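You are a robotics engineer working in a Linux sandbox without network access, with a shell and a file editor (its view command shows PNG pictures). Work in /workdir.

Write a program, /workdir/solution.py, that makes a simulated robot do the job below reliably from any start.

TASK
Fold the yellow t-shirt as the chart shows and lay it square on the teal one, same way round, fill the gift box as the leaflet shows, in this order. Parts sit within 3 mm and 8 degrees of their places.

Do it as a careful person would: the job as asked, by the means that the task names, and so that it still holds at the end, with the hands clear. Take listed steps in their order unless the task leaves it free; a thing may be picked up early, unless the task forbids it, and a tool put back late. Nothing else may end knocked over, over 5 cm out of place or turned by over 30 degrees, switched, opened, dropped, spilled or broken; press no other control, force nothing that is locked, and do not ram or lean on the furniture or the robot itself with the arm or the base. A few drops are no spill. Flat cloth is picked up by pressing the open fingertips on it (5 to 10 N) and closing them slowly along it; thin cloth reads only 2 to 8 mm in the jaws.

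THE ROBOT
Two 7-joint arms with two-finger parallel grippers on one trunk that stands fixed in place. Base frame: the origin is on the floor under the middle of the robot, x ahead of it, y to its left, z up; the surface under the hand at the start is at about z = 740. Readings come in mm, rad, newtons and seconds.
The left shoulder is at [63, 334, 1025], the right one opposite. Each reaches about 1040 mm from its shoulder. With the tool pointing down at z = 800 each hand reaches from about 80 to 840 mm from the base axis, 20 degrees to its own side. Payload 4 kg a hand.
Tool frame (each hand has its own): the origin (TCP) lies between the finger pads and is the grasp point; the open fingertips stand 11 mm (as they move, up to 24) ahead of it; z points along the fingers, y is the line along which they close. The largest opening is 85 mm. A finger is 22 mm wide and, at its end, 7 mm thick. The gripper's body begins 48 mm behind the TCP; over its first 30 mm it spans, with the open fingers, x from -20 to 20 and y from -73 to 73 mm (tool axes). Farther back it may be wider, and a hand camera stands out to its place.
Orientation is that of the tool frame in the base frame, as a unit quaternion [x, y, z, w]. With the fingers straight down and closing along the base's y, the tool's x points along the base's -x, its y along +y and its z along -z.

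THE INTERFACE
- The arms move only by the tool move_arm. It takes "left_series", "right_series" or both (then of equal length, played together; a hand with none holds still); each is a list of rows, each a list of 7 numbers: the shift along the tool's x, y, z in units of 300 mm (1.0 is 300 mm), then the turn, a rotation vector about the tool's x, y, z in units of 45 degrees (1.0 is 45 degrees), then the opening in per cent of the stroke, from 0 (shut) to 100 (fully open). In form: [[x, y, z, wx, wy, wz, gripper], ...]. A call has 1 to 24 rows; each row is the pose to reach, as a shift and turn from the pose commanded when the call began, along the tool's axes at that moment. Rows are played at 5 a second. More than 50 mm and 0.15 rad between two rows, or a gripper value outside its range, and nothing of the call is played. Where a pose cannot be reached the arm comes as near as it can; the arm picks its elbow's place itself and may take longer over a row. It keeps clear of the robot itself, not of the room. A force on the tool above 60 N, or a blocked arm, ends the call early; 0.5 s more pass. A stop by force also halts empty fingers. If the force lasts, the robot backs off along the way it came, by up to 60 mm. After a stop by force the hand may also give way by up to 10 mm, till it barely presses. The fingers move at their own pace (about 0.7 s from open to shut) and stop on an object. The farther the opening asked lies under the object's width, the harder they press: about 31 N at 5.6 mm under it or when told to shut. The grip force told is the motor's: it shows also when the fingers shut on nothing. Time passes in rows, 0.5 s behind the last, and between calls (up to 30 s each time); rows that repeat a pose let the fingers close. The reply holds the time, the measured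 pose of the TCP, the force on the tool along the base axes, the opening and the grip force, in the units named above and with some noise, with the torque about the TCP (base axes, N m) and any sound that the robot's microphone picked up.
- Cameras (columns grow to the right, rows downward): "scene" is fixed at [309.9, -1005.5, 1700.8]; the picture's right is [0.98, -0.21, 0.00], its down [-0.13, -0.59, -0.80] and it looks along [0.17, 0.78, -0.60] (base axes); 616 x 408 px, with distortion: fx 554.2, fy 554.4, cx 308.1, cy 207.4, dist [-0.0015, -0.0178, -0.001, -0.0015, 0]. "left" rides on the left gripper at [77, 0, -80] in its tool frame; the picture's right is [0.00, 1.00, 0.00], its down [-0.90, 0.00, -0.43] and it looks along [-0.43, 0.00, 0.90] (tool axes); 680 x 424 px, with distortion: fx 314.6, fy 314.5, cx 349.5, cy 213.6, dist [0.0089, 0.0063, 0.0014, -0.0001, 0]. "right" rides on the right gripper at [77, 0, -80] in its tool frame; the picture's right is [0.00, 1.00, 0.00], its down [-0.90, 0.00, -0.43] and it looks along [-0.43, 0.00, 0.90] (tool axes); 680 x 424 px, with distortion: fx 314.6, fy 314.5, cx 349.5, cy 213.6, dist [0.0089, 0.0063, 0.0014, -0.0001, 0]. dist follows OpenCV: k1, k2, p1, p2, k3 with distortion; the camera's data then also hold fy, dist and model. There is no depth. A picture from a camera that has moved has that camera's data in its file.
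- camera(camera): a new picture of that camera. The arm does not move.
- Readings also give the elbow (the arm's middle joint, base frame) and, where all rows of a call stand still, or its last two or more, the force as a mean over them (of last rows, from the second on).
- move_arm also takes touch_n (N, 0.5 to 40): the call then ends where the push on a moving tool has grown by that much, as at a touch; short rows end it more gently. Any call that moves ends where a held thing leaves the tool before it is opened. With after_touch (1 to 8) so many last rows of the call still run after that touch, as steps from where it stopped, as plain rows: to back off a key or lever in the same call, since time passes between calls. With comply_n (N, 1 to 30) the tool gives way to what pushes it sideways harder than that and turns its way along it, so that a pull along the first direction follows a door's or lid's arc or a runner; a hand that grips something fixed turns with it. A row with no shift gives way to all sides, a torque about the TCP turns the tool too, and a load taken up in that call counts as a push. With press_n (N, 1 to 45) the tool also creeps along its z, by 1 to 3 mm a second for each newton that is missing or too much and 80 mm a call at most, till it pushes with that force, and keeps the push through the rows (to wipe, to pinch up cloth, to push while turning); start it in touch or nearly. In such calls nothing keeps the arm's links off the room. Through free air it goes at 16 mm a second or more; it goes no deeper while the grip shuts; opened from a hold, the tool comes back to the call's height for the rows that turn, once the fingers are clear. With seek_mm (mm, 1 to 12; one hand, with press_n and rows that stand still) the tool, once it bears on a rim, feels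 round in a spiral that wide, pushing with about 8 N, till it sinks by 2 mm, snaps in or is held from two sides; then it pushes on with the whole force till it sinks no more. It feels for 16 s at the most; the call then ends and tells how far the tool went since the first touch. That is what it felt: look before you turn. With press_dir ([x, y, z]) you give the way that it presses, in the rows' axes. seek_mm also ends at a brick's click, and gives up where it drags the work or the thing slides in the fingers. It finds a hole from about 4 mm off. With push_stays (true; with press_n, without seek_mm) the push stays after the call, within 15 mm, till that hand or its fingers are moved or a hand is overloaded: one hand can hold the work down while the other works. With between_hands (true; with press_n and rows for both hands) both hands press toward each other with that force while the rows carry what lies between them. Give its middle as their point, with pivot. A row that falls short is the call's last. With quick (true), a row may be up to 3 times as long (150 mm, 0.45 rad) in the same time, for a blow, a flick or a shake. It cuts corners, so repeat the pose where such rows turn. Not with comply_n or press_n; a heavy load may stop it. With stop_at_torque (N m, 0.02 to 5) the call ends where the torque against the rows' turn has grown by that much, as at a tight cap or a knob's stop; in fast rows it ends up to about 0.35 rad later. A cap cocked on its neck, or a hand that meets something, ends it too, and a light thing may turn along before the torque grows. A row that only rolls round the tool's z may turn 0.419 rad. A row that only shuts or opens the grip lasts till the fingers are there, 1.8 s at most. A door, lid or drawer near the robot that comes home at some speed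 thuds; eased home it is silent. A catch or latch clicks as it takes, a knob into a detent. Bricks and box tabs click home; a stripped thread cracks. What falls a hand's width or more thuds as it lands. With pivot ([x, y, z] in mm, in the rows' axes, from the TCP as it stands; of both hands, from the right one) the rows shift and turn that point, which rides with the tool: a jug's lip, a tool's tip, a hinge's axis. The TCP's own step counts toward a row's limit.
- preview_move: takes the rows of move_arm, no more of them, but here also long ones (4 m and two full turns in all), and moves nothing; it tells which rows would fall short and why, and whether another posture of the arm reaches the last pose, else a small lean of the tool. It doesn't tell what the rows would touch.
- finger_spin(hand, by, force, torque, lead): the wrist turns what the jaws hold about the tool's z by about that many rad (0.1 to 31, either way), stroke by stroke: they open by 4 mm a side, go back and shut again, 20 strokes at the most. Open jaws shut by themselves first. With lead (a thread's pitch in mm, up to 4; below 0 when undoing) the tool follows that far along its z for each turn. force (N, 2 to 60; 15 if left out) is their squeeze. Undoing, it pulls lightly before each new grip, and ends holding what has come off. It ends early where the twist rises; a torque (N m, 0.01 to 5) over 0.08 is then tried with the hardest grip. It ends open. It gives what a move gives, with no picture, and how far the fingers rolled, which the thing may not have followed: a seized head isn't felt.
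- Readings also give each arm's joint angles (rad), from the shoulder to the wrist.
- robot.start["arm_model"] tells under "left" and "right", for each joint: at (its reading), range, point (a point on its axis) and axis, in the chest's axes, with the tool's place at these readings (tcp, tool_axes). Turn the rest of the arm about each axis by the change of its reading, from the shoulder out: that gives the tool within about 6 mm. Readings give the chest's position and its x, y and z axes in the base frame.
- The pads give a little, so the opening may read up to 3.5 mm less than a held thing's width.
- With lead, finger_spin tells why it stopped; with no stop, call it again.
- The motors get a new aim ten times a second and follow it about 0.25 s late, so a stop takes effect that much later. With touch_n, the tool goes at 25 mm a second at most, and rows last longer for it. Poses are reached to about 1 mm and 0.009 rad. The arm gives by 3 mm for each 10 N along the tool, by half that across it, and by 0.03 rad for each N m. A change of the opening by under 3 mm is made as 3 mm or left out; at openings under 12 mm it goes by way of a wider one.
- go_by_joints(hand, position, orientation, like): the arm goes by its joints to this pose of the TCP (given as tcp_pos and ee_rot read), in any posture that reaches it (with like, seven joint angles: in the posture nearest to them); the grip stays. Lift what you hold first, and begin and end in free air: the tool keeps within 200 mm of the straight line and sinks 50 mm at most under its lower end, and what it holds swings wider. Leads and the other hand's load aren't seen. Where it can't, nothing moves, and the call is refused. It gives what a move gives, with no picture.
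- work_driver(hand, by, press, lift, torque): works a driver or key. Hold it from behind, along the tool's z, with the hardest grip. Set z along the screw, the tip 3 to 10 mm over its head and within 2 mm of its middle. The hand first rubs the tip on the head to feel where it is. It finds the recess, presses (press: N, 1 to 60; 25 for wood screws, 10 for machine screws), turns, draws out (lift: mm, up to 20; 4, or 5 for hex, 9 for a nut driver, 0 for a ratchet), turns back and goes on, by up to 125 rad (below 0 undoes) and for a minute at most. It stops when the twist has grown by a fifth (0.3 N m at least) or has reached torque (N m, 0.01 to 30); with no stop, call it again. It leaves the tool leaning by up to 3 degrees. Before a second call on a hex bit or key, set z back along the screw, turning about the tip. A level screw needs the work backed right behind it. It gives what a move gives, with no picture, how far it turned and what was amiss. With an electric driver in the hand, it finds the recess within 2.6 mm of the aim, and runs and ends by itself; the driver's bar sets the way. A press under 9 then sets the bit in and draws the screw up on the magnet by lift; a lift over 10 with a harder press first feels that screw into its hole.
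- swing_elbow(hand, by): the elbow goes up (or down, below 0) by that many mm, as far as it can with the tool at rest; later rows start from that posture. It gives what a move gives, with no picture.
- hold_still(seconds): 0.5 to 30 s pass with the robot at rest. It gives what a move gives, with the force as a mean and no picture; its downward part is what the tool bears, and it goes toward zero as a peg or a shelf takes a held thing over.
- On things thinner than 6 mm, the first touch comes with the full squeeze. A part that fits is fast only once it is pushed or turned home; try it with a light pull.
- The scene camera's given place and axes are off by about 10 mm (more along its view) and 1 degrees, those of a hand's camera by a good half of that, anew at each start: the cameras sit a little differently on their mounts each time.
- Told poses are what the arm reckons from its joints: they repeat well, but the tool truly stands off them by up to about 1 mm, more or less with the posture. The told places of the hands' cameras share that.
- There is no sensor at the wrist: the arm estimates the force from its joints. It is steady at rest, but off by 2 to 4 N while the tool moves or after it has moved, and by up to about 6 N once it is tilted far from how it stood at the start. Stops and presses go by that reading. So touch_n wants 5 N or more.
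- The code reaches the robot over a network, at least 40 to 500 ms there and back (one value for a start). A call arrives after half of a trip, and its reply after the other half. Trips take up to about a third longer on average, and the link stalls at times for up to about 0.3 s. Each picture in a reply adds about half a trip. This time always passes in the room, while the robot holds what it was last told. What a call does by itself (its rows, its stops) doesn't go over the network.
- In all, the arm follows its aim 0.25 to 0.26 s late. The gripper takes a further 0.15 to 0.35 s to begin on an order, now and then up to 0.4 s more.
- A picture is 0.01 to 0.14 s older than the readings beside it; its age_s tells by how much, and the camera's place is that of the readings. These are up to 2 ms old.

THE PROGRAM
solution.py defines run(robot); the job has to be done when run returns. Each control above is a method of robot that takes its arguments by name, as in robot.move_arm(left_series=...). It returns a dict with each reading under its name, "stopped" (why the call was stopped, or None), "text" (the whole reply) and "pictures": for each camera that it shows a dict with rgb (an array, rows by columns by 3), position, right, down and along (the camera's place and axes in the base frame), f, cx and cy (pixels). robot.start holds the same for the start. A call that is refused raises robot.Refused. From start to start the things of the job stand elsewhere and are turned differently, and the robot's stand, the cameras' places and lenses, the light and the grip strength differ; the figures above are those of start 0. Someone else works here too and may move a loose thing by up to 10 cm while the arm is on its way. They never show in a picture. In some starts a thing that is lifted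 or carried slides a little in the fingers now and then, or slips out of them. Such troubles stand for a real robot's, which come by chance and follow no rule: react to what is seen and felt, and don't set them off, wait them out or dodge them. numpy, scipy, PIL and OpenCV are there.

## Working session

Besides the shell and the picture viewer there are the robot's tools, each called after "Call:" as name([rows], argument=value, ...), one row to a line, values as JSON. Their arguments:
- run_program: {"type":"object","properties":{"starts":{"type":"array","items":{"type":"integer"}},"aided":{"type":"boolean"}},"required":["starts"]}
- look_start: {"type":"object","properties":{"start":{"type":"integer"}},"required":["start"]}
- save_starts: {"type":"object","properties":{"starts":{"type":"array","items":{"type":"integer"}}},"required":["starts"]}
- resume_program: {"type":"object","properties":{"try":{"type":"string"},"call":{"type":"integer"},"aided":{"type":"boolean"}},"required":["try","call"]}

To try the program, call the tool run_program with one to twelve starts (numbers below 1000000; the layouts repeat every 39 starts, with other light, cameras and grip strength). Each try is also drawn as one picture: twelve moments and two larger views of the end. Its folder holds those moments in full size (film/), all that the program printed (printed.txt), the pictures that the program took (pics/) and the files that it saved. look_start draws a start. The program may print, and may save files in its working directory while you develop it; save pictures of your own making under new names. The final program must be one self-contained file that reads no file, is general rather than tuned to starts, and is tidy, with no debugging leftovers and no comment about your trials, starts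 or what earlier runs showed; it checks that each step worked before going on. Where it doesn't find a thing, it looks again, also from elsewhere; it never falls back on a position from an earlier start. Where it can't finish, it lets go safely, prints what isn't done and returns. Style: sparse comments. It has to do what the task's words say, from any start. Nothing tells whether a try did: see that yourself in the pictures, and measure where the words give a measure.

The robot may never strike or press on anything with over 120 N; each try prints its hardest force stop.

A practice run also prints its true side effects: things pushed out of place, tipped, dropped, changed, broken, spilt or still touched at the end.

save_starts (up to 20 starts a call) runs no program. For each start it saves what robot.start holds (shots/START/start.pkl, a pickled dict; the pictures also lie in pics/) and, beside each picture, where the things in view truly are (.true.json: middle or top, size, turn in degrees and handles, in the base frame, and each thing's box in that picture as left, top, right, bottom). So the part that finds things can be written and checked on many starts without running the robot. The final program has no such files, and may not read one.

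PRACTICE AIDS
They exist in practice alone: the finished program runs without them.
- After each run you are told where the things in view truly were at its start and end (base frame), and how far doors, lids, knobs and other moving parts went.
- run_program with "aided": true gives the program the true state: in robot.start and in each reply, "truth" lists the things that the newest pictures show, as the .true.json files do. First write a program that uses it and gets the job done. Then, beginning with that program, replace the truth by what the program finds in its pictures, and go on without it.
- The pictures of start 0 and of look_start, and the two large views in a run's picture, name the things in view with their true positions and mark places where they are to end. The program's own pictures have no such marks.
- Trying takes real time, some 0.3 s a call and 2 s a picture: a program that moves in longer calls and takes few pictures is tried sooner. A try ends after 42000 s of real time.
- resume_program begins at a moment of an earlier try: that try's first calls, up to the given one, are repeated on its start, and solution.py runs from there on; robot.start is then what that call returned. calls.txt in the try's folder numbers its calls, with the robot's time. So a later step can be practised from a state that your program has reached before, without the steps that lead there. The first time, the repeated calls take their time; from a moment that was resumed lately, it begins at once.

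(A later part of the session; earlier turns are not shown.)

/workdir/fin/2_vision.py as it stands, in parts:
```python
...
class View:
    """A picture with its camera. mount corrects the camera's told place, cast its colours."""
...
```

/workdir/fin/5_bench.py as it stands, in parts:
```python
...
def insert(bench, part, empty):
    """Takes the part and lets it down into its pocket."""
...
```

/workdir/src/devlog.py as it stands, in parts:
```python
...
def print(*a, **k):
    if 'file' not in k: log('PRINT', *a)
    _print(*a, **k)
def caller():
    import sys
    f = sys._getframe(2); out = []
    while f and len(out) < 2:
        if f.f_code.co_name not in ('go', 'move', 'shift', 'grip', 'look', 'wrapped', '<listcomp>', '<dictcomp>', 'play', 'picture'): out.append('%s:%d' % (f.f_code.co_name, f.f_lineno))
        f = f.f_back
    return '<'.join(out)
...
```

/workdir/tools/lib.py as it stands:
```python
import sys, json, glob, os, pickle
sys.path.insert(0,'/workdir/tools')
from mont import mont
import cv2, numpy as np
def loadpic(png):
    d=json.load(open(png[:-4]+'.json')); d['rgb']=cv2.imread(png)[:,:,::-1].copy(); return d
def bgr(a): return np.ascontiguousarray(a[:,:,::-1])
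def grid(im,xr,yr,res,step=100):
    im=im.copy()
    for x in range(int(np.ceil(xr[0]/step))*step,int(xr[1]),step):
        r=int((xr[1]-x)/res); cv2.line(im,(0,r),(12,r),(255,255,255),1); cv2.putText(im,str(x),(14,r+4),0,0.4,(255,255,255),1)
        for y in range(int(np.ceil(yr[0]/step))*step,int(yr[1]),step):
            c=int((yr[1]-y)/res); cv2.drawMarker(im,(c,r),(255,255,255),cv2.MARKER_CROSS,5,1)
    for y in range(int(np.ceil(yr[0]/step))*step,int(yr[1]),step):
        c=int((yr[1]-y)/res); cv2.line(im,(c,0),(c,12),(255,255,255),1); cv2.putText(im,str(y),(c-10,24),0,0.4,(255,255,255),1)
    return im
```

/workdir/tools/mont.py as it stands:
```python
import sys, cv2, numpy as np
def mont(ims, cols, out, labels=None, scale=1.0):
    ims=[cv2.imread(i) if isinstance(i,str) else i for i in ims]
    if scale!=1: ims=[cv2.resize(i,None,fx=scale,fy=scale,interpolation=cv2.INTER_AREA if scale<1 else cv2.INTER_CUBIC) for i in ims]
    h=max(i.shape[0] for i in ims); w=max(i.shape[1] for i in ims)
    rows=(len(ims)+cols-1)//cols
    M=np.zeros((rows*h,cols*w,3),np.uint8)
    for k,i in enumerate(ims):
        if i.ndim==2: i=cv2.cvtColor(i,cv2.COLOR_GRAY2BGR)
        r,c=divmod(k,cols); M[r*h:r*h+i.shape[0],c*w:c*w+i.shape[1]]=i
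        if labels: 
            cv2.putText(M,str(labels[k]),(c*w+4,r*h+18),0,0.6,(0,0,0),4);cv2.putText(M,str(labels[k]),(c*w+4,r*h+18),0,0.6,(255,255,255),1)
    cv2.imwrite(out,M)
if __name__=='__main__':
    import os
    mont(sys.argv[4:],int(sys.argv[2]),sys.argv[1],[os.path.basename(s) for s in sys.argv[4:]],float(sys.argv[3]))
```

Call:
run_program(starts=[1], aided=true)

```text
start 1: the program ran to its end; ended at 326 s after 221 calls; force stops 0; side effects: none; picture: runs/020_start1/film.png
truly, at the start (base frame, mm): yellow t-shirt middle [675.0, 335.0, 761.0], its own corners (two of the hem, then the upper outer ends) [[640.0, 328.0, 750.0], [666.0, 337.0, 741.0], [702.0, 286.0, 741.0], [594.0, 389.0, 741.0]], the middle of its top edge [708.0, 385.0, 743.0], 23% lying open; small glasses case middle [664.0, 143.0, 759.0], turned 55.0 degrees; strap tin middle [478.0, -210.0, 757.0], turned 52.0 degrees; lens mist bottle middle [482.0, -24.0, 783.0], turned -142.0 degrees; sun stick middle [414.0, -4.0, 771.0], turned 82.0 degrees; wipes box middle [557.0, 91.0, 770.0], turned -56.0 degrees; gift box middle [670.0, -130.0, 754.0], turned -90.0 degrees; folded teal t-shirt middle [667.0, -75.0, 754.0], turned -90.0 degrees; blue cloth middle [616.0, -392.0, 762.0], its own corners [[629.0, -445.0, 740.0], [728.0, -397.0, 740.0], [671.0, -446.0, 771.0], [580.0, -325.0, 740.0]], 20% lying open; gift box leaflet middle [901.0, -120.0, 873.0], turned -90.0 degrees
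truly, at the end (base frame, mm): yellow t-shirt middle [675.0, 335.0, 761.0], its own corners (two of the hem, then the upper outer ends) [[640.0, 328.0, 750.0], [666.0, 337.0, 741.0], [702.0, 286.0, 741.0], [594.0, 389.0, 741.0]], the middle of its top edge [708.0, 385.0, 743.0], 23% lying open; small glasses case middle [729.0, -237.0, 765.0], turned 90.0 degrees; strap tin middle [630.0, -211.0, 763.0], turned 36.0 degrees; lens mist bottle middle [448.0, -105.0, 783.0], turned -133.0 degrees; sun stick middle [572.0, -206.0, 777.0], turned 145.0 degrees; wipes box middle [460.0, -399.0, 770.0], turned -100.0 degrees
While filling the box: a pose was out of reach
While filling the box: a pose was out of reach
While filling the box: a pose was out of reach
While filling the box: a pose was out of reach
While filling the box: a pose was out of reach
While filling the box: a pose was out of reach
While filling the box: a pose was out of reach
While filling the box: a pose was out of reach
While filling the box: a pose was out of reach
While filling the box: a pose was out of reach
While filling the box: a pose was out of reach
```

```bash
cd /workdir; ls runs/020_start1; head -75 runs/020_start1/log.txt | cut -c1-260; grep -n '!!' runs/020_start1/log.txt | cut -c1-520
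```

```text
calls.txt
cap
film
film.png
log.txt
optics.pkl
pics
printed.txt
solution.py
1 t10 r6 go_b home:517<__init__:541 | l [469.6, 200.2, 1272.9] F[0, -1, 1] w85.2 g0
2 t10 r6 came __init__:542<run:814 left
3 t19 r12 go_b home:517<__init__:541 | r [470.1, -199.7, 1272.8] F[-2, 0, 1] w85.2 g0
4 t19 r13 came __init__:542<run:814 right
5 t20 r13 move __init__:541<run:814 | l [520.9, 200.1, 1275.8] F[-1, 0, 0] w85.2 g0
6 t20 r14 came __init__:542<run:814 left
7 t21 r14 move __init__:541<run:814 | r [520.5, -199.8, 1277.0] F[-1, 0, 2] w85.2 g0
8 t21 r15 came __init__:542<run:814 right
    mount_error [0.1, -0.2, 0.1] [2.8, -10.5, 4.0]
    mount_error [0.3, -0.1, -0.4] [3.3, -2.1, 4.9]
9 t23 r16 move survey:561<__init__:545 | l [520.2, 200.1, 1276.0] F[0, 2, 2] w85.2 g0 | r [520.4, -200.0, 1276.5] F[-2, 0, 1] w85.2 g0
10 t23 r17 came survey:562<__init__:545 left
11 t23 r17 came survey:562<__init__:545 right
    find_box [671.0, -131.1, 0.0] 0.09
12 t24 r18 move survey:561<clear_table:697 | l [520.4, 189.0, 1276.4] F[1, 2, 1] w85.2 g0 | r [520.2, -211.2, 1276.0] F[-2, -1, 1] w85.2 g0
13 t24 r19 came survey:562<clear_table:697 left
14 t24 r19 came survey:562<clear_table:697 right
    find_box [671.7, -130.2, 0.0] 0.34
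    find_part glasses case [664.4, 141.0, 759.0] err [0.4, -2.0, 0.0] True 0.93
    find_part glasses case [663.5, 141.8, 759.0] err [-0.5, -1.2, 0.0] True 0.96
    find_part strap tin [478.7, -212.2, 757.0] err [0.7, -2.2, 0.0] True 0.81
    find_part strap tin [479.6, -210.7, 757.0] err [1.6, -0.7, 0.0] True 0.74
    find_part mist bottle [491.1, -24.6, 783.0] err [9.1, -0.6, 0.0] True 0.26
    find_part mist bottle [483.1, -24.4, 783.0] err [1.1, -0.4, 0.0] True 0.52
    find_part wipes box [556.5, 89.6, 770.0] err [-0.5, -1.4, 0.0] True 0.89
    find_part wipes box [556.7, 91.3, 770.0] err [-0.3, 0.3, 0.0] True 0.89
    find_part sun stick None err None None 0
    find_part sun stick None err None None 0
15 t26 r21 move survey:561<clear_table:697 | l [469.4, 58.7, 1273.3] F[0, 0, 1] w85.2 g0 | r [469.7, -341.4, 1273.4] F[-1, 0, 1] w85.2 g0
16 t26 r21 came survey:562<clear_table:697 left
17 t26 r22 came survey:562<clear_table:697 right
    find_part glasses case [664.4, 141.4, 759.0] err [0.4, -1.6, 0.0] True 0.94
    find_part glasses case [662.9, 140.9, 759.0] err [-1.1, -2.1, 0.0] True 0.96
    find_part strap tin [483.1, -211.3, 757.0] err [5.1, -1.3, 0.0] True 0.73
    find_part strap tin [478.8, -210.2, 757.0] err [0.8, -0.2, 0.0] True 0.83
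    find_part mist bottle [482.5, -25.8, 783.0] err [0.5, -1.8, 0.0] True 0.58
    find_part mist bottle [482.0, -25.2, 783.0] err [0.0, -1.2, 0.0] True 0.55
    find_part wipes box [557.7, 90.8, 770.0] err [0.7, -0.2, 0.0] True 0.87
    find_part wipes box [556.1, 90.3, 770.0] err [-0.9, -0.7, 0.0] True 0.92
    find_part sun stick [413.1, -6.5, 771.0] err [-0.9, -2.5, 0.0] True 0.56
    find_part sun stick None err None None 0
18 t30 r24 move take:647<clear_table:706 | r [339.8, -559.6, 1060.3] F[-1, 0, 0] w85.2 g0
19 t33 r26 move hover:636<take:651 | l [663.8, 141.9, 879.8] F[0, 2, 2] w85.2 g0
20 t33 r26 came take:652<clear_table:706 left
    find_part glasses case [663.2, 142.0, 759.0] err [-0.8, -1.0, 0.0] True 0.97
21 t34 r27 move take:662<clear_table:706 | l [663.6, 142.0, 823.3] F[-1, 1, 1] w74.5 g0
22 t36 r29 move lower:641<take:663 | l [663.4, 142.2, 792.9] F[0, 2, 2] w74.5 g0 !! stopped in row 9 (left hand): the force on the tool changed by as much as was asked; the commanded pose now lies on the row's line, as far along as the tool got left joints all
23 t38 r30 move hover:636<take:669 | l [662.4, 142.2, 880.6] F[0, 1, 1] w74.5 g0
24 t39 r31 move hover:636<take:651 | l [662.6, 142.2, 879.6] F[1, 1, 1] w85.2 g0
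25 t39 r31 came take:652<clear_table:706 left
    find_part glasses case [609.9, 118.0, 759.0] err [-2.1, -1.0, 0.0] True 0.96
26 t40 r32 move hover:636<take:651 | l [608.9, 118.0, 879.7] F[-1, 1, 0] w85.2 g0
27 t40 r33 came take:652<clear_table:706 left
    find_part glasses case [610.9, 118.9, 759.0] err [-1.1, -0.1, 0.0] True 0.97
28 t42 r34 move take:662<clear_table:706 | l [610.0, 118.3, 822.6] F[1, 1, 1] w74.5 g0
29 t44 r36 move lower:641<take:663 | l [611.0, 118.9, 782.4] F[-1, 1, 2] w74.5 g0
30 t46 r37 move take:664<clear_table:706 | l [611.1, 119.0, 782.8] F[-1, 1, 2] w50.0 g20
31 t48 r39 move hover:636<take:666 | l [610.0, 118.7, 915.7] F[0, 1, 0] w50.0 g20
32 t52 r44 move hover:636<set_down:687 | l [359.1, -284.5, 909.6] F[0, 0, 2] w50.0 g20
33 t54 r46 move set_down:689<clear_table:706 | l [359.4, -284.8, 804.5] F[-1, 1, 0] w50.0 g20
34 t56 r48 move lower:641<set_down:690 | l [360.0, -284.7, 783.3] F[-1, 1, 2] w50.0 g20
35 t57 r49 move let_go:678<set_down:691 | l [360.0, -284.7, 783.6] F[0, 1, 2] w70.4 g0
36 t58 r50 move let_go:680<set_down:691 | l [360.3, -285.1, 823.0] F[-1, 1, 1] w70.4 g0
37 t59 r50 move hover:636<let_go:681 | l [359.9, -284.9, 879.8] F[0, -1, 1] w70.4 g0
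38 t60 r51 move rise:510<survey:558 | l [359.5, -284.5, 914.3] F[-1, 2, 0] w70.4 g0
39 t64 r53 move survey:561<clear_table:697 | l [520.0, 190.0, 1275.8] F[-1, -2, 0] w85.2 g0 | r [519.3, -208.7, 1276.2] F[-2, 0, 1] w85.2 g0
40 t64 r54 came survey:562<clear_table:697 left
41 t64 r54 came survey:562<clear_table:697 right
    find_box [670.5, -130.9, 0.0] 0.1
    find_part glasses case [379.9, -298.1, 759.0] err [19.9, -13.1, 0.0] True 0.48
    find_part glasses case [358.9, -286.5, 759.0] err [-1.1, -1.5, 0.0] True 0.95
    find_part strap tin [478.3, -212.2, 757.0] err [0.3, -2.2, 0.0] True 0.84
    find_part strap tin [478.6, -210.0, 757.0] err [0.6, -0.0, 0.0] True 0.74
    find_part mist bottle [486.5, -23.8, 783.0] err [4.5, 0.2, 0.0] True 0.35
    find_part mist bottle [482.8, -24.5, 783.0] err [0.8, -0.5, 0.0] True 0.52
47:22 t36 r29 move lower:641<take:663 | l [663.4, 142.2, 792.9] F[0, 2, 2] w74.5 g0 !! stopped in row 9 (left hand): the force on the tool changed by as much as was asked; the commanded pose now lies on the row's line, as far along as the tool got left joints allow a turn about the tool's z of: [3.316, -3.84] / stopped in row 9 (left hand): the force on the tool changed by as much as was asked; the commanded pose now lies on the row's line, as far along as the tool got
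320:154 t242 r193 move survey:561<fill_box:741 | l [471.8, 66.4, 1273.6] F[0, 2, 1] w85.2 g0 | r [469.2, -340.6, 1273.7] F[-1, 1, 1] w85.2 g0 !! None left hand out of reach, approached as far as the arm can: row 4 (row 4: joint 1 at its end (1 is at the shoulder); short by 8.0 mm and 0.0 rad) / left joints allow a turn about the tool's z of: [4.014, -1.92] / right joints allow a turn about the tool's z of: [3.142, -2.967]
332:158 t246 r195 move survey:561<fill_box:741 | l [473.0, 64.8, 1274.2] F[0, 3, 2] w85.2 g0 | r [470.7, -340.1, 1272.0] F[-2, 1, 2] w85.2 g0 !! None left hand out of reach, approached as far as the arm can: row 4 (row 4: joint 1 at its end (1 is at the shoulder); short by 7.0 mm and 0.0 rad) / left joints allow a turn about the tool's z of: [4.014, -1.92] / right joints allow a turn about the tool's z of: [3.142, -2.967]
344:162 t250 r198 move survey:561<fill_box:741 | l [473.5, 66.0, 1273.5] F[2, 1, 0] w85.2 g0 | r [469.2, -342.8, 1274.5] F[-1, -1, 1] w85.2 g0 !! None left hand out of reach, approached as far as the arm can: row 4 (row 4: joint 1 at its end (1 is at the shoulder); short by 9.0 mm and 0.0 rad) / left joints allow a turn about the tool's z of: [4.014, -1.92] / right joints allow a turn about the tool's z of: [3.142, -2.967]
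356:166 t254 r202 move survey:561<fill_box:741 | l [472.7, 67.3, 1274.0] F[-1, 1, 1] w85.2 g0 | r [471.0, -339.7, 1271.6] F[-1, 1, 1] w85.2 g0 !! None left hand out of reach, approached as far as the arm can: row 4 (row 4: joint 1 at its end (1 is at the shoulder); short by 8.0 mm and 0.0 rad) / left joints allow a turn about the tool's z of: [4.189, -2.094] / right joints allow a turn about the tool's z of: [3.142, -2.967]
366:170 t259 r205 move survey:561<fill_box:741 | l [474.5, 69.8, 1273.5] F[1, 2, 0] w85.2 g0 | r [469.1, -342.4, 1274.1] F[-3, 0, 2] w85.2 g0 !! None left hand out of reach, approached as far as the arm can: row 4 (row 4: joint 1 at its end (1 is at the shoulder); short by 11.0 mm and 0.0 rad) / left joints allow a turn about the tool's z of: [4.014, -2.094] / right joints allow a turn about the tool's z of: [3.142, -2.967]
376:174 t263 r208 move survey:561<fill_box:741 | l [473.9, 67.7, 1273.1] F[1, 3, 0] w85.2 g0 | r [469.8, -341.7, 1273.3] F[-2, -1, 1] w85.2 g0 !! None left hand out of reach, approached as far as the arm can: row 4 (row 4: joint 1 at its end (1 is at the shoulder); short by 12.0 mm and 0.0 rad) / left joints allow a turn about the tool's z of: [4.014, -2.094] / right joints allow a turn about the tool's z of: [3.142, -2.967]
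386:178 t268 r211 move survey:561<fill_box:741 | l [473.1, 67.1, 1273.9] F[-1, 2, 1] w85.2 g0 | r [471.1, -339.9, 1273.0] F[-2, 0, 2] w85.2 g0 !! None left hand out of reach, approached as far as the arm can: row 4 (row 4: joint 1 at its end (1 is at the shoulder); short by 8.0 mm and 0.0 rad) / left joints allow a turn about the tool's z of: [4.189, -2.094] / right joints allow a turn about the tool's z of: [3.142, -2.967]
396:182 t273 r215 move survey:561<fill_box:741 | l [473.5, 68.5, 1273.4] F[0, 3, 1] w85.2 g0 | r [470.0, -341.2, 1272.1] F[-2, -1, 1] w85.2 g0 !! None left hand out of reach, approached as far as the arm can: row 4 (row 4: joint 1 at its end (1 is at the shoulder); short by 10.0 mm and 0.0 rad) / left joints allow a turn about the tool's z of: [4.014, -2.094] / right joints allow a turn about the tool's z of: [3.142, -2.967]
404:186 t278 r218 move survey:561<fill_box:741 | l [473.0, 67.4, 1273.9] F[-2, 2, -1] w85.2 g0 | r [470.0, -342.1, 1272.9] F[-2, 1, 2] w85.2 g0 !! None left hand out of reach, approached as far as the arm can: row 4 (row 4: joint 1 at its end (1 is at the shoulder); short by 10.0 mm and 0.0 rad) / left joints allow a turn about the tool's z of: [4.014, -2.094] / right joints allow a turn about the tool's z of: [3.142, -2.967]
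412:190 t283 r221 move survey:561<fill_box:741 | l [474.4, 68.8, 1273.4] F[0, 0, 2] w85.2 g0 | r [469.3, -342.0, 1274.2] F[-2, 0, 2] w85.2 g0 !! None left hand out of reach, approached as far as the arm can: row 4 (row 4: joint 1 at its end (1 is at the shoulder); short by 11.0 mm and 0.0 rad) / left joints allow a turn about the tool's z of: [4.014, -2.094] / right joints allow a turn about the tool's z of: [3.84, -2.967]
420:194 t288 r225 move survey:561<fill_box:741 | l [473.6, 66.1, 1273.7] F[0, 2, 1] w85.2 g0 | r [470.4, -339.3, 1271.9] F[-1, 0, 2] w85.2 g0 !! None left hand out of reach, approached as far as the arm can: row 4 (row 4: joint 1 at its end (1 is at the shoulder); short by 8.0 mm and 0.0 rad) / left joints allow a turn about the tool's z of: [4.014, -2.094] / right joints allow a turn about the tool's z of: [3.84, -2.967]
```

```bash
cd /workdir && cat > /tmp/v.py <<'E'
import pickle,glob,numpy as np
for f in sorted(glob.glob('/workdir/runs/020_start1/cap/*.pkl')):
    h,c,p,t,L=pickle.load(open(f,'rb'))
    if h=='left' or 'survey' not in c: print(f[-7:-4],c[:14],np.round(L['left_joint angles'],1),np.round(L['right_joint angles'],1))
E
python3 /tmp/v.py | head -42; grep -v 'find_part\|survey' runs/020_start1/log.txt | sed -n '40,140p' | cut -c1-200
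```

```text
002 __init__:542<r [ 0.3  0.  -0.2  1.2  0.2  1.5 -0.4] [-0.3  0.5 -0.9  1.4  0.4  1.4  2.5]
004 __init__:542<r [ 0.3  0.  -0.2  1.2  0.2  1.5 -0.4] [ 0.2  0.  -0.3  1.2  0.2  1.5 -0.4]
006 __init__:542<r [ 0.2  0.2 -0.2  1.   0.2  1.6 -0.4] [ 0.2  0.  -0.3  1.2  0.2  1.5 -0.4]
008 __init__:542<r [ 0.2  0.2 -0.2  1.   0.2  1.6 -0.4] [ 0.2  0.2 -0.3  1.   0.2  1.6 -0.4]
010 survey:562<__i [ 0.2  0.2 -0.2  1.   0.2  1.6 -0.4] [ 0.2  0.2 -0.3  1.   0.2  1.6 -0.4]
013 survey:562<cle [ 0.3  0.2 -0.2  1.   0.2  1.6 -0.4] [ 0.2  0.2 -0.2  1.   0.2  1.6 -0.3]
016 survey:562<cle [ 0.6  0.2 -0.3  1.   0.4  1.6 -0.8] [-0.1 -0.1 -0.1  1.3 -0.   1.4  0. ]
020 take:652<clear [ 0.2  0.9 -0.3  1.   0.3  1.3  0.2] [-0.4  0.1  0.3  1.7 -0.   1.3  0.4]
025 take:652<clear [ 0.2  0.9 -0.3  1.   0.3  1.3  0.2] [-0.4  0.1  0.3  1.7 -0.   1.3  0.4]
027 take:652<clear [ 0.2  0.8 -0.3  1.2  0.3  1.2  0. ] [-0.4  0.1  0.3  1.7 -0.   1.3  0.4]
040 survey:562<cle [ 0.4  0.2 -0.   1.   0.2  1.6 -0.4] [ 0.2  0.2 -0.2  1.   0.2  1.6 -0.3]
043 survey:562<cle [ 0.7  0.2 -0.1  1.   0.4  1.6 -0.8] [-0.  -0.1 -0.   1.3 -0.   1.4  0. ]
047 take:652<clear [-0.1  0.1  0.6  1.7 -0.1  1.3  0.4] [ 0.6  1.  -0.3  0.9  0.3  1.3 -0.3]
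060 survey:562<cle [ 0.5  0.2  0.1  1.   0.1  1.6 -0.3] [ 0.1  0.2 -0.3  1.   0.2  1.6 -0.4]
063 survey:562<cle [ 0.8  0.2 -0.   1.   0.3  1.6 -0.7] [-0.2 -0.1 -0.1  1.3 -0.   1.4  0.1]
067 take:652<clear [ 0.   0.2  0.8  1.7 -0.1  1.3  0.5] [ 0.4  0.6 -0.5  1.6  0.4  1.  -0.6]
080 survey:562<cle [ 0.7  0.2  0.4  1.   0.   1.6 -0.3] [-0.1  0.2 -0.6  1.   0.3  1.6 -0.4]
083 survey:562<cle [ 1.   0.2  0.2  1.   0.3  1.6 -0.7] [-0.4 -0.1 -0.3  1.3 -0.1  1.4  0.1]
087 take:652<clear [ 0.2  0.2  1.1  1.7 -0.2  1.4  0.6] [ 0.3  0.7 -0.6  1.5  0.4  1.1 -0.6]
100 survey:562<cle [ 0.9  0.2  0.7  1.  -0.   1.6 -0.2] [-0.1  0.2 -0.6  1.   0.3  1.6 -0.4]
103 survey:562<cle [ 1.2  0.2  0.6  1.   0.2  1.5 -0.6] [-0.5 -0.1 -0.4  1.3 -0.1  1.4  0.1]
106 survey:562<fil [ 0.9  0.2  0.7  1.  -0.1  1.6 -0.2] [-0.1  0.2 -0.7  1.   0.3  1.6 -0.4]
109 survey:562<fil [ 1.2  0.2  0.6  1.   0.2  1.5 -0.6] [-0.6 -0.1 -0.4  1.3 -0.1  1.4  0.1]
113 take:652<inser [ 1.4 -0.4  1.7  1.7  0.4  1.4 -0.1] [-0.3  0.3 -0.6  2.2  0.2  0.7 -0.9]
119 insert:723<fil [ 1.4 -0.4  1.7  1.7  0.4  1.4 -0.1] [-0.1  0.8 -0.6  1.2  0.4  1.3 -0.4]
121 insert:723<fil [ 1.4 -0.4  1.7  1.7  0.4  1.4 -0.1] [-0.   1.1 -0.5  0.7  0.5  1.4 -0.3]
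129 survey:562<fil [ 1.2  0.3  1.2  1.  -0.3  1.6 -0.1] [-0.1  0.2 -0.6  1.   0.3  1.6 -0.4]
132 survey:562<fil [ 1.6  0.3  1.3  1.  -0.2  1.6 -0.4] [-0.5 -0.1 -0.4  1.3 -0.1  1.4  0.1]
136 take:652<inser [ 1.5 -0.8  1.3  1.7  0.8  1.7 -0.5] [-0.1  0.6 -0.5  1.8  0.4  0.9 -0.3]
142 insert:723<fil [ 1.5 -0.8  1.3  1.7  0.8  1.7 -0.5] [-0.1  0.6 -0.5  1.5  0.3  1.1 -0.5]
144 insert:723<fil [ 1.5 -0.8  1.3  1.7  0.8  1.7 -0.5] [-0.   0.9 -0.4  1.3  0.4  1.1 -0.4]
152 survey:562<fil [ 2.7 -0.4  1.7  1.   0.7  1.7 -0.7] [-0.   0.2 -0.5  1.   0.3  1.6 -0.4]
156 survey:562<fil [ 2.7 -0.5  1.5  1.   0.9  1.8 -0.8] [-0.   0.2 -0.5  1.   0.3  1.6 -0.4]
160 survey:562<fil [ 2.7 -0.5  1.5  1.   0.9  1.8 -0.8] [-0.1  0.2 -0.6  1.   0.3  1.6 -0.4]
164 survey:562<fil [ 2.7 -0.5  1.5  1.   0.8  1.8 -0.7] [-0.1  0.2 -0.6  1.   0.3  1.6 -0.4]
168 survey:562<fil [ 2.7 -0.5  1.5  1.   0.9  1.8 -0.8] [-0.1  0.2 -0.6  1.   0.3  1.6 -0.4]
172 survey:562<fil [ 2.7 -0.5  1.5  1.   0.8  1.8 -0.7] [-0.1  0.2 -0.7  1.   0.3  1.6 -0.4]
176 survey:562<fil [ 2.7 -0.5  1.5  1.   0.9  1.8 -0.8] [-0.1  0.2 -0.7  1.   0.3  1.6 -0.4]
180 survey:562<fil [ 2.7 -0.5  1.5  1.   0.9  1.8 -0.8] [-0.2  0.2 -0.7  1.   0.3  1.6 -0.4]
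184 survey:562<fil [ 2.7 -0.5  1.5  1.   0.9  1.8 -0.8] [-0.2  0.2 -0.8  1.   0.4  1.6 -0.5]
188 survey:562<fil [ 2.7 -0.5  1.5  1.   0.8  1.8 -0.8] [-0.2  0.2 -0.8  1.   0.4  1.6 -0.5]
192 survey:562<fil [ 2.7 -0.5  1.5  1.   0.9  1.8 -0.8] [-0.2  0.3 -0.9  1.   0.4  1.6 -0.5]
51 t84 r69 move hover:636<take:666 | r [554.8, 91.0, 913.2] F[0, 0, 0] w41.7 g6
52 t89 r75 move hover:636<set_down:687 | r [459.3, -400.3, 914.2] F[-1, 1, -1] w41.7 g6
53 t90 r77 move set_down:689<clear_table:706 | r [459.3, -399.6, 819.3] F[-1, 1, -1] w41.7 g6
54 t93 r79 move lower:641<set_down:690 | r [460.5, -400.0, 798.7] F[0, 0, -1] w41.7 g6
55 t94 r80 move let_go:678<set_down:691 | r [460.5, -400.1, 800.0] F[-1, 0, -1] w62.1 g0
56 t96 r81 move let_go:680<set_down:691 | r [460.4, -399.9, 845.4] F[-2, 1, 0] w62.1 g0
57 t97 r82 move hover:636<let_go:681 | r [460.9, -400.1, 880.4] F[-1, 1, -2] w62.1 g0
    find_box [670.8, -130.9, 0.0] 0.09
65 t108 r89 move take:647<clear_table:706 | l [339.8, 559.0, 1059.8] F[-1, 2, 0] w85.2 g0
66 t112 r91 move hover:636<take:651 | r [412.3, -5.3, 878.8] F[0, -1, 0] w85.2 g0
67 t112 r92 came take:652<clear_table:706 right
68 t114 r93 move take:662<clear_table:706 | r [412.6, -4.5, 846.7] F[-2, -1, 0] w46.1 g0
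69 t117 r94 move lower:641<take:663 | r [414.8, -4.5, 800.6] F[-1, 0, 0] w46.1 g0
70 t118 r95 move take:664<clear_table:706 | r [414.8, -4.8, 801.3] F[-1, -1, 0] w21.9 g20
71 t120 r96 move hover:636<take:666 | r [413.1, -4.3, 915.3] F[-1, 0, 0] w21.9 g19
72 t125 r100 move hover:636<set_down:687 | r [389.4, -519.8, 915.6] F[0, 1, 1] w21.9 g20
73 t126 r101 move set_down:689<clear_table:706 | r [390.2, -519.7, 823.8] F[0, 0, 0] w21.9 g19
74 t128 r103 move lower:641<set_down:690 | r [389.9, -519.7, 801.6] F[-1, 0, 0] w21.9 g19
75 t130 r104 move let_go:678<set_down:691 | r [390.3, -520.2, 802.1] F[-2, 0, 0] w41.7 g0
76 t131 r104 move let_go:680<set_down:691 | r [390.2, -519.9, 847.6] F[-2, 0, 0] w41.7 g0
77 t132 r105 move hover:636<let_go:681 | r [389.8, -519.8, 880.8] F[-1, 0, -1] w41.7 g0
    find_box [671.0, -130.7, 0.0] 0.18
85 t143 r114 move take:647<clear_table:706 | l [340.5, 559.5, 1060.7] F[-1, 2, 2] w85.2 g0
86 t147 r116 move hover:636<take:651 | r [481.5, -24.4, 879.3] F[-1, -1, 0] w85.2 g0
87 t147 r117 came take:652<clear_table:706 right
88 t148 r118 move take:662<clear_table:706 | r [481.6, -24.1, 870.8] F[0, 0, 1] w52.4 g0
89 t152 r120 move lower:641<take:663 | r [483.5, -24.4, 803.0] F[-1, 0, 0] w52.4 g0
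90 t154 r121 move take:664<clear_table:706 | r [483.6, -24.3, 803.1] F[-2, 0, 0] w28.1 g19
91 t155 r123 move hover:636<take:666 | r [481.6, -23.7, 914.6] F[0, -1, -1] w28.1 g20
92 t158 r126 move hover:636<set_down:687 | r [448.8, -104.7, 914.4] F[-1, 0, 0] w28.1 g19
93 t159 r127 move set_down:689<clear_table:706 | r [449.5, -104.6, 824.8] F[-1, 0, 0] w28.1 g19
94 t161 r129 move lower:641<set_down:690 | r [449.7, -105.0, 804.2] F[-1, 0, 0] w28.1 g20
95 t162 r130 move let_go:678<set_down:691 | r [449.5, -105.1, 804.1] F[-1, 0, 0] w47.6 g0
96 t164 r131 move let_go:680<set_down:691 | r [449.1, -105.2, 871.0] F[-1, 0, 0] w47.6 g0
97 t165 r131 move hover:636<let_go:681 | r [449.1, -104.7, 879.8] F[0, 0, 0] w47.6 g0
    find_box [671.0, -130.9, 0.0] 0.19
front 195.0 end 595.0 line 250.0 box [671.0, -130.9, 0.0]
    find_box [670.9, -130.7, 0.0] 0.41
111 t180 r145 move take:647<insert:718 | l [339.1, 560.5, 1059.3] F[0, -1, 3] w85.2 g0
112 t183 r147 move hover:636<take:651 | r [358.3, -286.2, 879.4] F[0, 0, 1] w85.2 g0
113 t183 r148 came take:652<insert:718 right
114 t185 r149 move take:662<insert:718 | r [359.0, -285.1, 823.1] F[-1, 0, 0] w74.5 g0
115 t188 r151 move lower:641<take:663 | r [359.5, -284.5, 783.1] F[-1, 0, 1] w74.5 g0
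116 t190 r152 move take:664<insert:718 | r [359.4, -284.4, 783.3] F[-2, 1, 1] w50.0 g20
117 t191 r154 move hover:636<take:666 | r [358.8, -285.1, 915.6] F[-1, 1, 0] w50.0 g20
118 t193 r156 move hover:636<insert:722 | r [634.2, -236.6, 914.8] F[-2, 0, 0] w50.0 g20
119 t193 r157 came insert:723<fill_box:744 right
    fit_box [677.5, -130.5, 0.0] 0.07 70
120 t195 r159 move hover:636<insert:722 | r [734.1, -236.2, 845.9] F[-1, 1, -1] w50.0 g20
121 t195 r159 came insert:723<fill_box:744 right
    fit_box [670.3, -131.0, 0.0] 0.09 112
122 t196 r160 move insert:727<fill_box:744 | r [727.6, -237.2, 821.4] F[-2, 0, 0] w50.0 g20
123 t200 r164 move lower:641<insert:728 | r [728.1, -237.2, 789.5] F[-3, 0, 2] w50.0 g20
124 t202 r165 move let_go:678<insert:734 | r [728.2, -237.6, 789.6] F[-1, 0, 0] w58.5 g0
125 t203 r166 move let_go:680<insert:734 | r [727.5, -237.4, 823.3] F[-3, 0, -1] w58.5 g0
126 t204 r167 move hover:636<let_go:681 | r [728.0, -237.3, 881.0] F[0, -1, 0] w58.5 g0
    find_box [671.6, -131.3, 0.0] 0.51
134 t214 r174 move take:647<insert:718 | l [340.3, 559.6, 1059.7] F[0, 1, 2] w85.2 g0
135 t217 r176 move hover:636<take:651 | r [477.1, -212.1, 879.6] F[0, -1, 1] w85.2 g0
136 t217 r176 came take:652<insert:718 right
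137 t219 r177 move take:662<insert:718 | r [478.7, -209.3, 819.1] F[-1, -1, 2] w64.4 g0
138 t221 r178 move lower:641<take:663 | r [479.9, -210.9, 783.5] F[-1, 0, 1] w64.4 g0
139 t223 r179 move take:664<insert:718 | r [479.9, -211.0, 783.8] F[-1, 0, 2] w39.6 g20
140 t224 r180 move hover:636<take:666 | r [479.3, -209.9, 915.6] F[-1, -1, -1] w39.6 g19
141 t225 r181 move hover:636<insert:722 | r [536.5, -213.4, 915.4] F[-1, 0, 0] w39.6 g20
142 t225 r182 came insert:723<fill_box:744 right
    fit_box [670.0, -130.2, 0.0] 0.15 158
143 t227 r183 move hover:636<insert:722 | r [629.7, -211.1, 847.0] F[-2, 0, 0] w39.6 g19
144 t227 r183 came insert:723<fill_box:744 right
    fit_box [670.4, -130.6, 0.0] 0.13 107
145 t228 r184 move insert:727<fill_box:744 | r [629.4, -211.3, 822.2] F[-1, 0, 0] w39.6 g19
146 t232 r187 move lower:641<insert:728 | r [631.7, -211.5, 789.9] F[-2, 1, 2] w39.6 g20
147 t233 r187 move let_go:678<insert:734 | r [631.3, -211.8, 788.3] F[-1, 1, 0] w48.5 g0
148 t234 r188 move let_go:680<insert:734 | r [630.9, -211.6, 819.9] F[0, -1, 0] w48.5 g0
149 t235 r189 move hover:636<let_go:681 | r [631.2, -211.2, 881.0] F[-1, 0, 0] w48.5 g0
    find_box [671.5, -130.9, 0.0] 0.59
PRINT While filling the box: a pose was out of reach
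    find_box [671.1, -131.0, 0.0] 0.24
PRINT While filling the box: a pose was out of reach
    find_box [671.4, -130.9, 0.0] 0.31
PRINT While filling the box: a pose was out of reach
    find_box [669.8, -131.3, 0.0] 0.1
PRINT While filling the box: a pose was out of reach
    find_box [670.7, -130.6, 0.0] 0.08
PRINT While filling the box: a pose was out of reach
    find_box [670.8, -131.3, 0.0] 0.23
PRINT While filling the box: a pose was out of reach
    find_box [670.9, -131.1, 0.0] 0.21
PRINT While filling the box: a pose was out of reach
    find_box [670.4, -130.9, 0.0] -0.11
PRINT While filling the box: a pose was out of reach
    find_box [670.9, -132.0, 0.0] 0.29
PRINT While filling the box: a pose was out of reach
    find_box [670.6, -130.4, 0.0] 0.09
PRINT While filling the box: a pose was out of reach
    find_box [671.3, -131.5, 0.0] 0.32
PRINT While filling the box: a pose was out of reach
    find_box [671.3, -130.6, 0.0] 0.13
201 t298 r232 move take:647<insert:718 | l [339.8, 560.8, 1058.6] F[3, 0, 2] w85.2 g0
202 t301 r233 move hover:636<take:651 | r [388.9, -524.0, 879.7] F[0, -2, 1] w85.2 g0
203 t301 r234 came take:652<insert:718 right
```

```bash
cd /workdir && cat > tools/cap.py <<'E'
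import sys,time; sys.path.insert(0,'/workdir/tools')
from lib import *
from mont import mont
exec(''.join(open(f).read() for f in sorted(glob.glob('/workdir/fin/[0-8]*.py'))))
np.set_printoptions(precision=1,suppress=True,linewidth=200)
def cap(run,n):
    h,c,p,t,L=pickle.load(open(f'/workdir/runs/{run}/cap/{n:03d}.pkl','rb'))
    p['rgb']=cv2.imdecode(p['rgb'],1)
    o=f'/workdir/runs/{run}/optics.pkl'
    v=View(p,*(pickle.load(open(o,'rb')).get(h,()) if os.path.exists(o) else ()))
    v.hand,v.caller,v.truth,v.last,v.n=h,c,{x['name']:x for x in t or []},L,n
    return v
def caps(run,key=''):
    out=[]
    for f in sorted(glob.glob(f'/workdir/runs/{run}/cap/*.pkl')):
        if key in pickle.load(open(f,'rb'))[1]: out.append(cap(run,int(os.path.basename(f)[:-4])))
    return out
def show(ims,cols,labels=None,scale=1.0):
    mont([np.ascontiguousarray(i[:,:,::-1]) if i.ndim==3 else i for i in ims],cols,'/workdir/view/a.png',labels,scale)
import os
if __name__=='__main__' and len(sys.argv)>3:
    run,cols,scale=sys.argv[1],int(sys.argv[2]),float(sys.argv[3])
    vs=sum([[cap(run,int(a))] if a.isdigit() else caps(run,a) for a in sys.argv[4:]],[])
    show([v.rgb for v in vs],cols,['%d %s %s'%(v.n,v.hand[0],v.caller.split('<')[0]) for v in vs],scale)
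E
rm -f view/a.png; python3 tools/cap.py 020_start1 3 0.8 insert:723; tail -28 runs/020_start1/log.txt | cut -c1-180 | grep -v find_part
```

```text
200 t294 r230 came survey:562<fill_box:741 right
201 t298 r232 move take:647<insert:718 | l [339.8, 560.8, 1058.6] F[3, 0, 2] w85.2 g0
202 t301 r233 move hover:636<take:651 | r [388.9, -524.0, 879.7] F[0, -2, 1] w85.2 g0
203 t301 r234 came take:652<insert:718 right
204 t302 r235 move take:662<insert:718 | r [388.8, -520.1, 847.4] F[-1, -1, 0] w46.4 g0
205 t305 r236 move lower:641<take:663 | r [389.7, -520.6, 801.1] F[-2, 0, 0] w46.4 g0
206 t307 r238 move take:664<insert:718 | r [389.9, -520.6, 801.3] F[-2, 0, 1] w21.9 g20
207 t308 r239 move hover:636<take:666 | r [388.7, -520.8, 915.5] F[-1, 0, 0] w21.9 g19
208 t312 r242 move hover:636<insert:722 | r [573.2, -302.5, 915.3] F[0, 0, 0] w21.9 g20
209 t312 r242 came insert:723<fill_box:744 right
    fit_box [669.3, -131.2, 0.0] 0.15 106
210 t314 r243 move hover:636<insert:722 | r [571.5, -207.9, 865.0] F[-1, -2, 1] w21.9 g19
211 t314 r244 came insert:723<fill_box:744 right
    fit_box [669.6, -130.5, 0.0] 0.11 105
212 t315 r245 move insert:727<fill_box:744 | r [571.5, -207.0, 840.1] F[0, 0, 1] w21.9 g20
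213 t319 r247 move lower:641<insert:728 | r [572.2, -207.0, 807.2] F[-1, 1, 4] w21.9 g19
214 t320 r248 move let_go:678<insert:734 | r [572.2, -207.2, 806.1] F[-1, 1, 1] w30.8 g0
215 t321 r249 move let_go:680<insert:734 | r [572.4, -206.9, 848.4] F[-2, 0, 1] w30.8 g0
216 t322 r249 move hover:636<let_go:681 | r [572.2, -207.3, 880.9] F[0, 0, 0] w30.8 g0
217 t323 r250 move rise:510<run:819 | r [572.3, -206.9, 916.6] F[-1, 0, -1] w30.8 g0
218 t323 r250 came run:820<<module>:75 right
219 t326 r252 move survey:561<run:821 | l [520.2, 189.5, 1276.6] F[-1, 2, 2] w85.2 g0 | r [519.8, -212.0, 1277.5] F[-2, 0, 2] w85.2 g0
220 t326 r252 came survey:562<run:821 left
221 t326 r253 came survey:562<run:821 right
    find_box [670.8, -130.5, 0.0] 0.16
```

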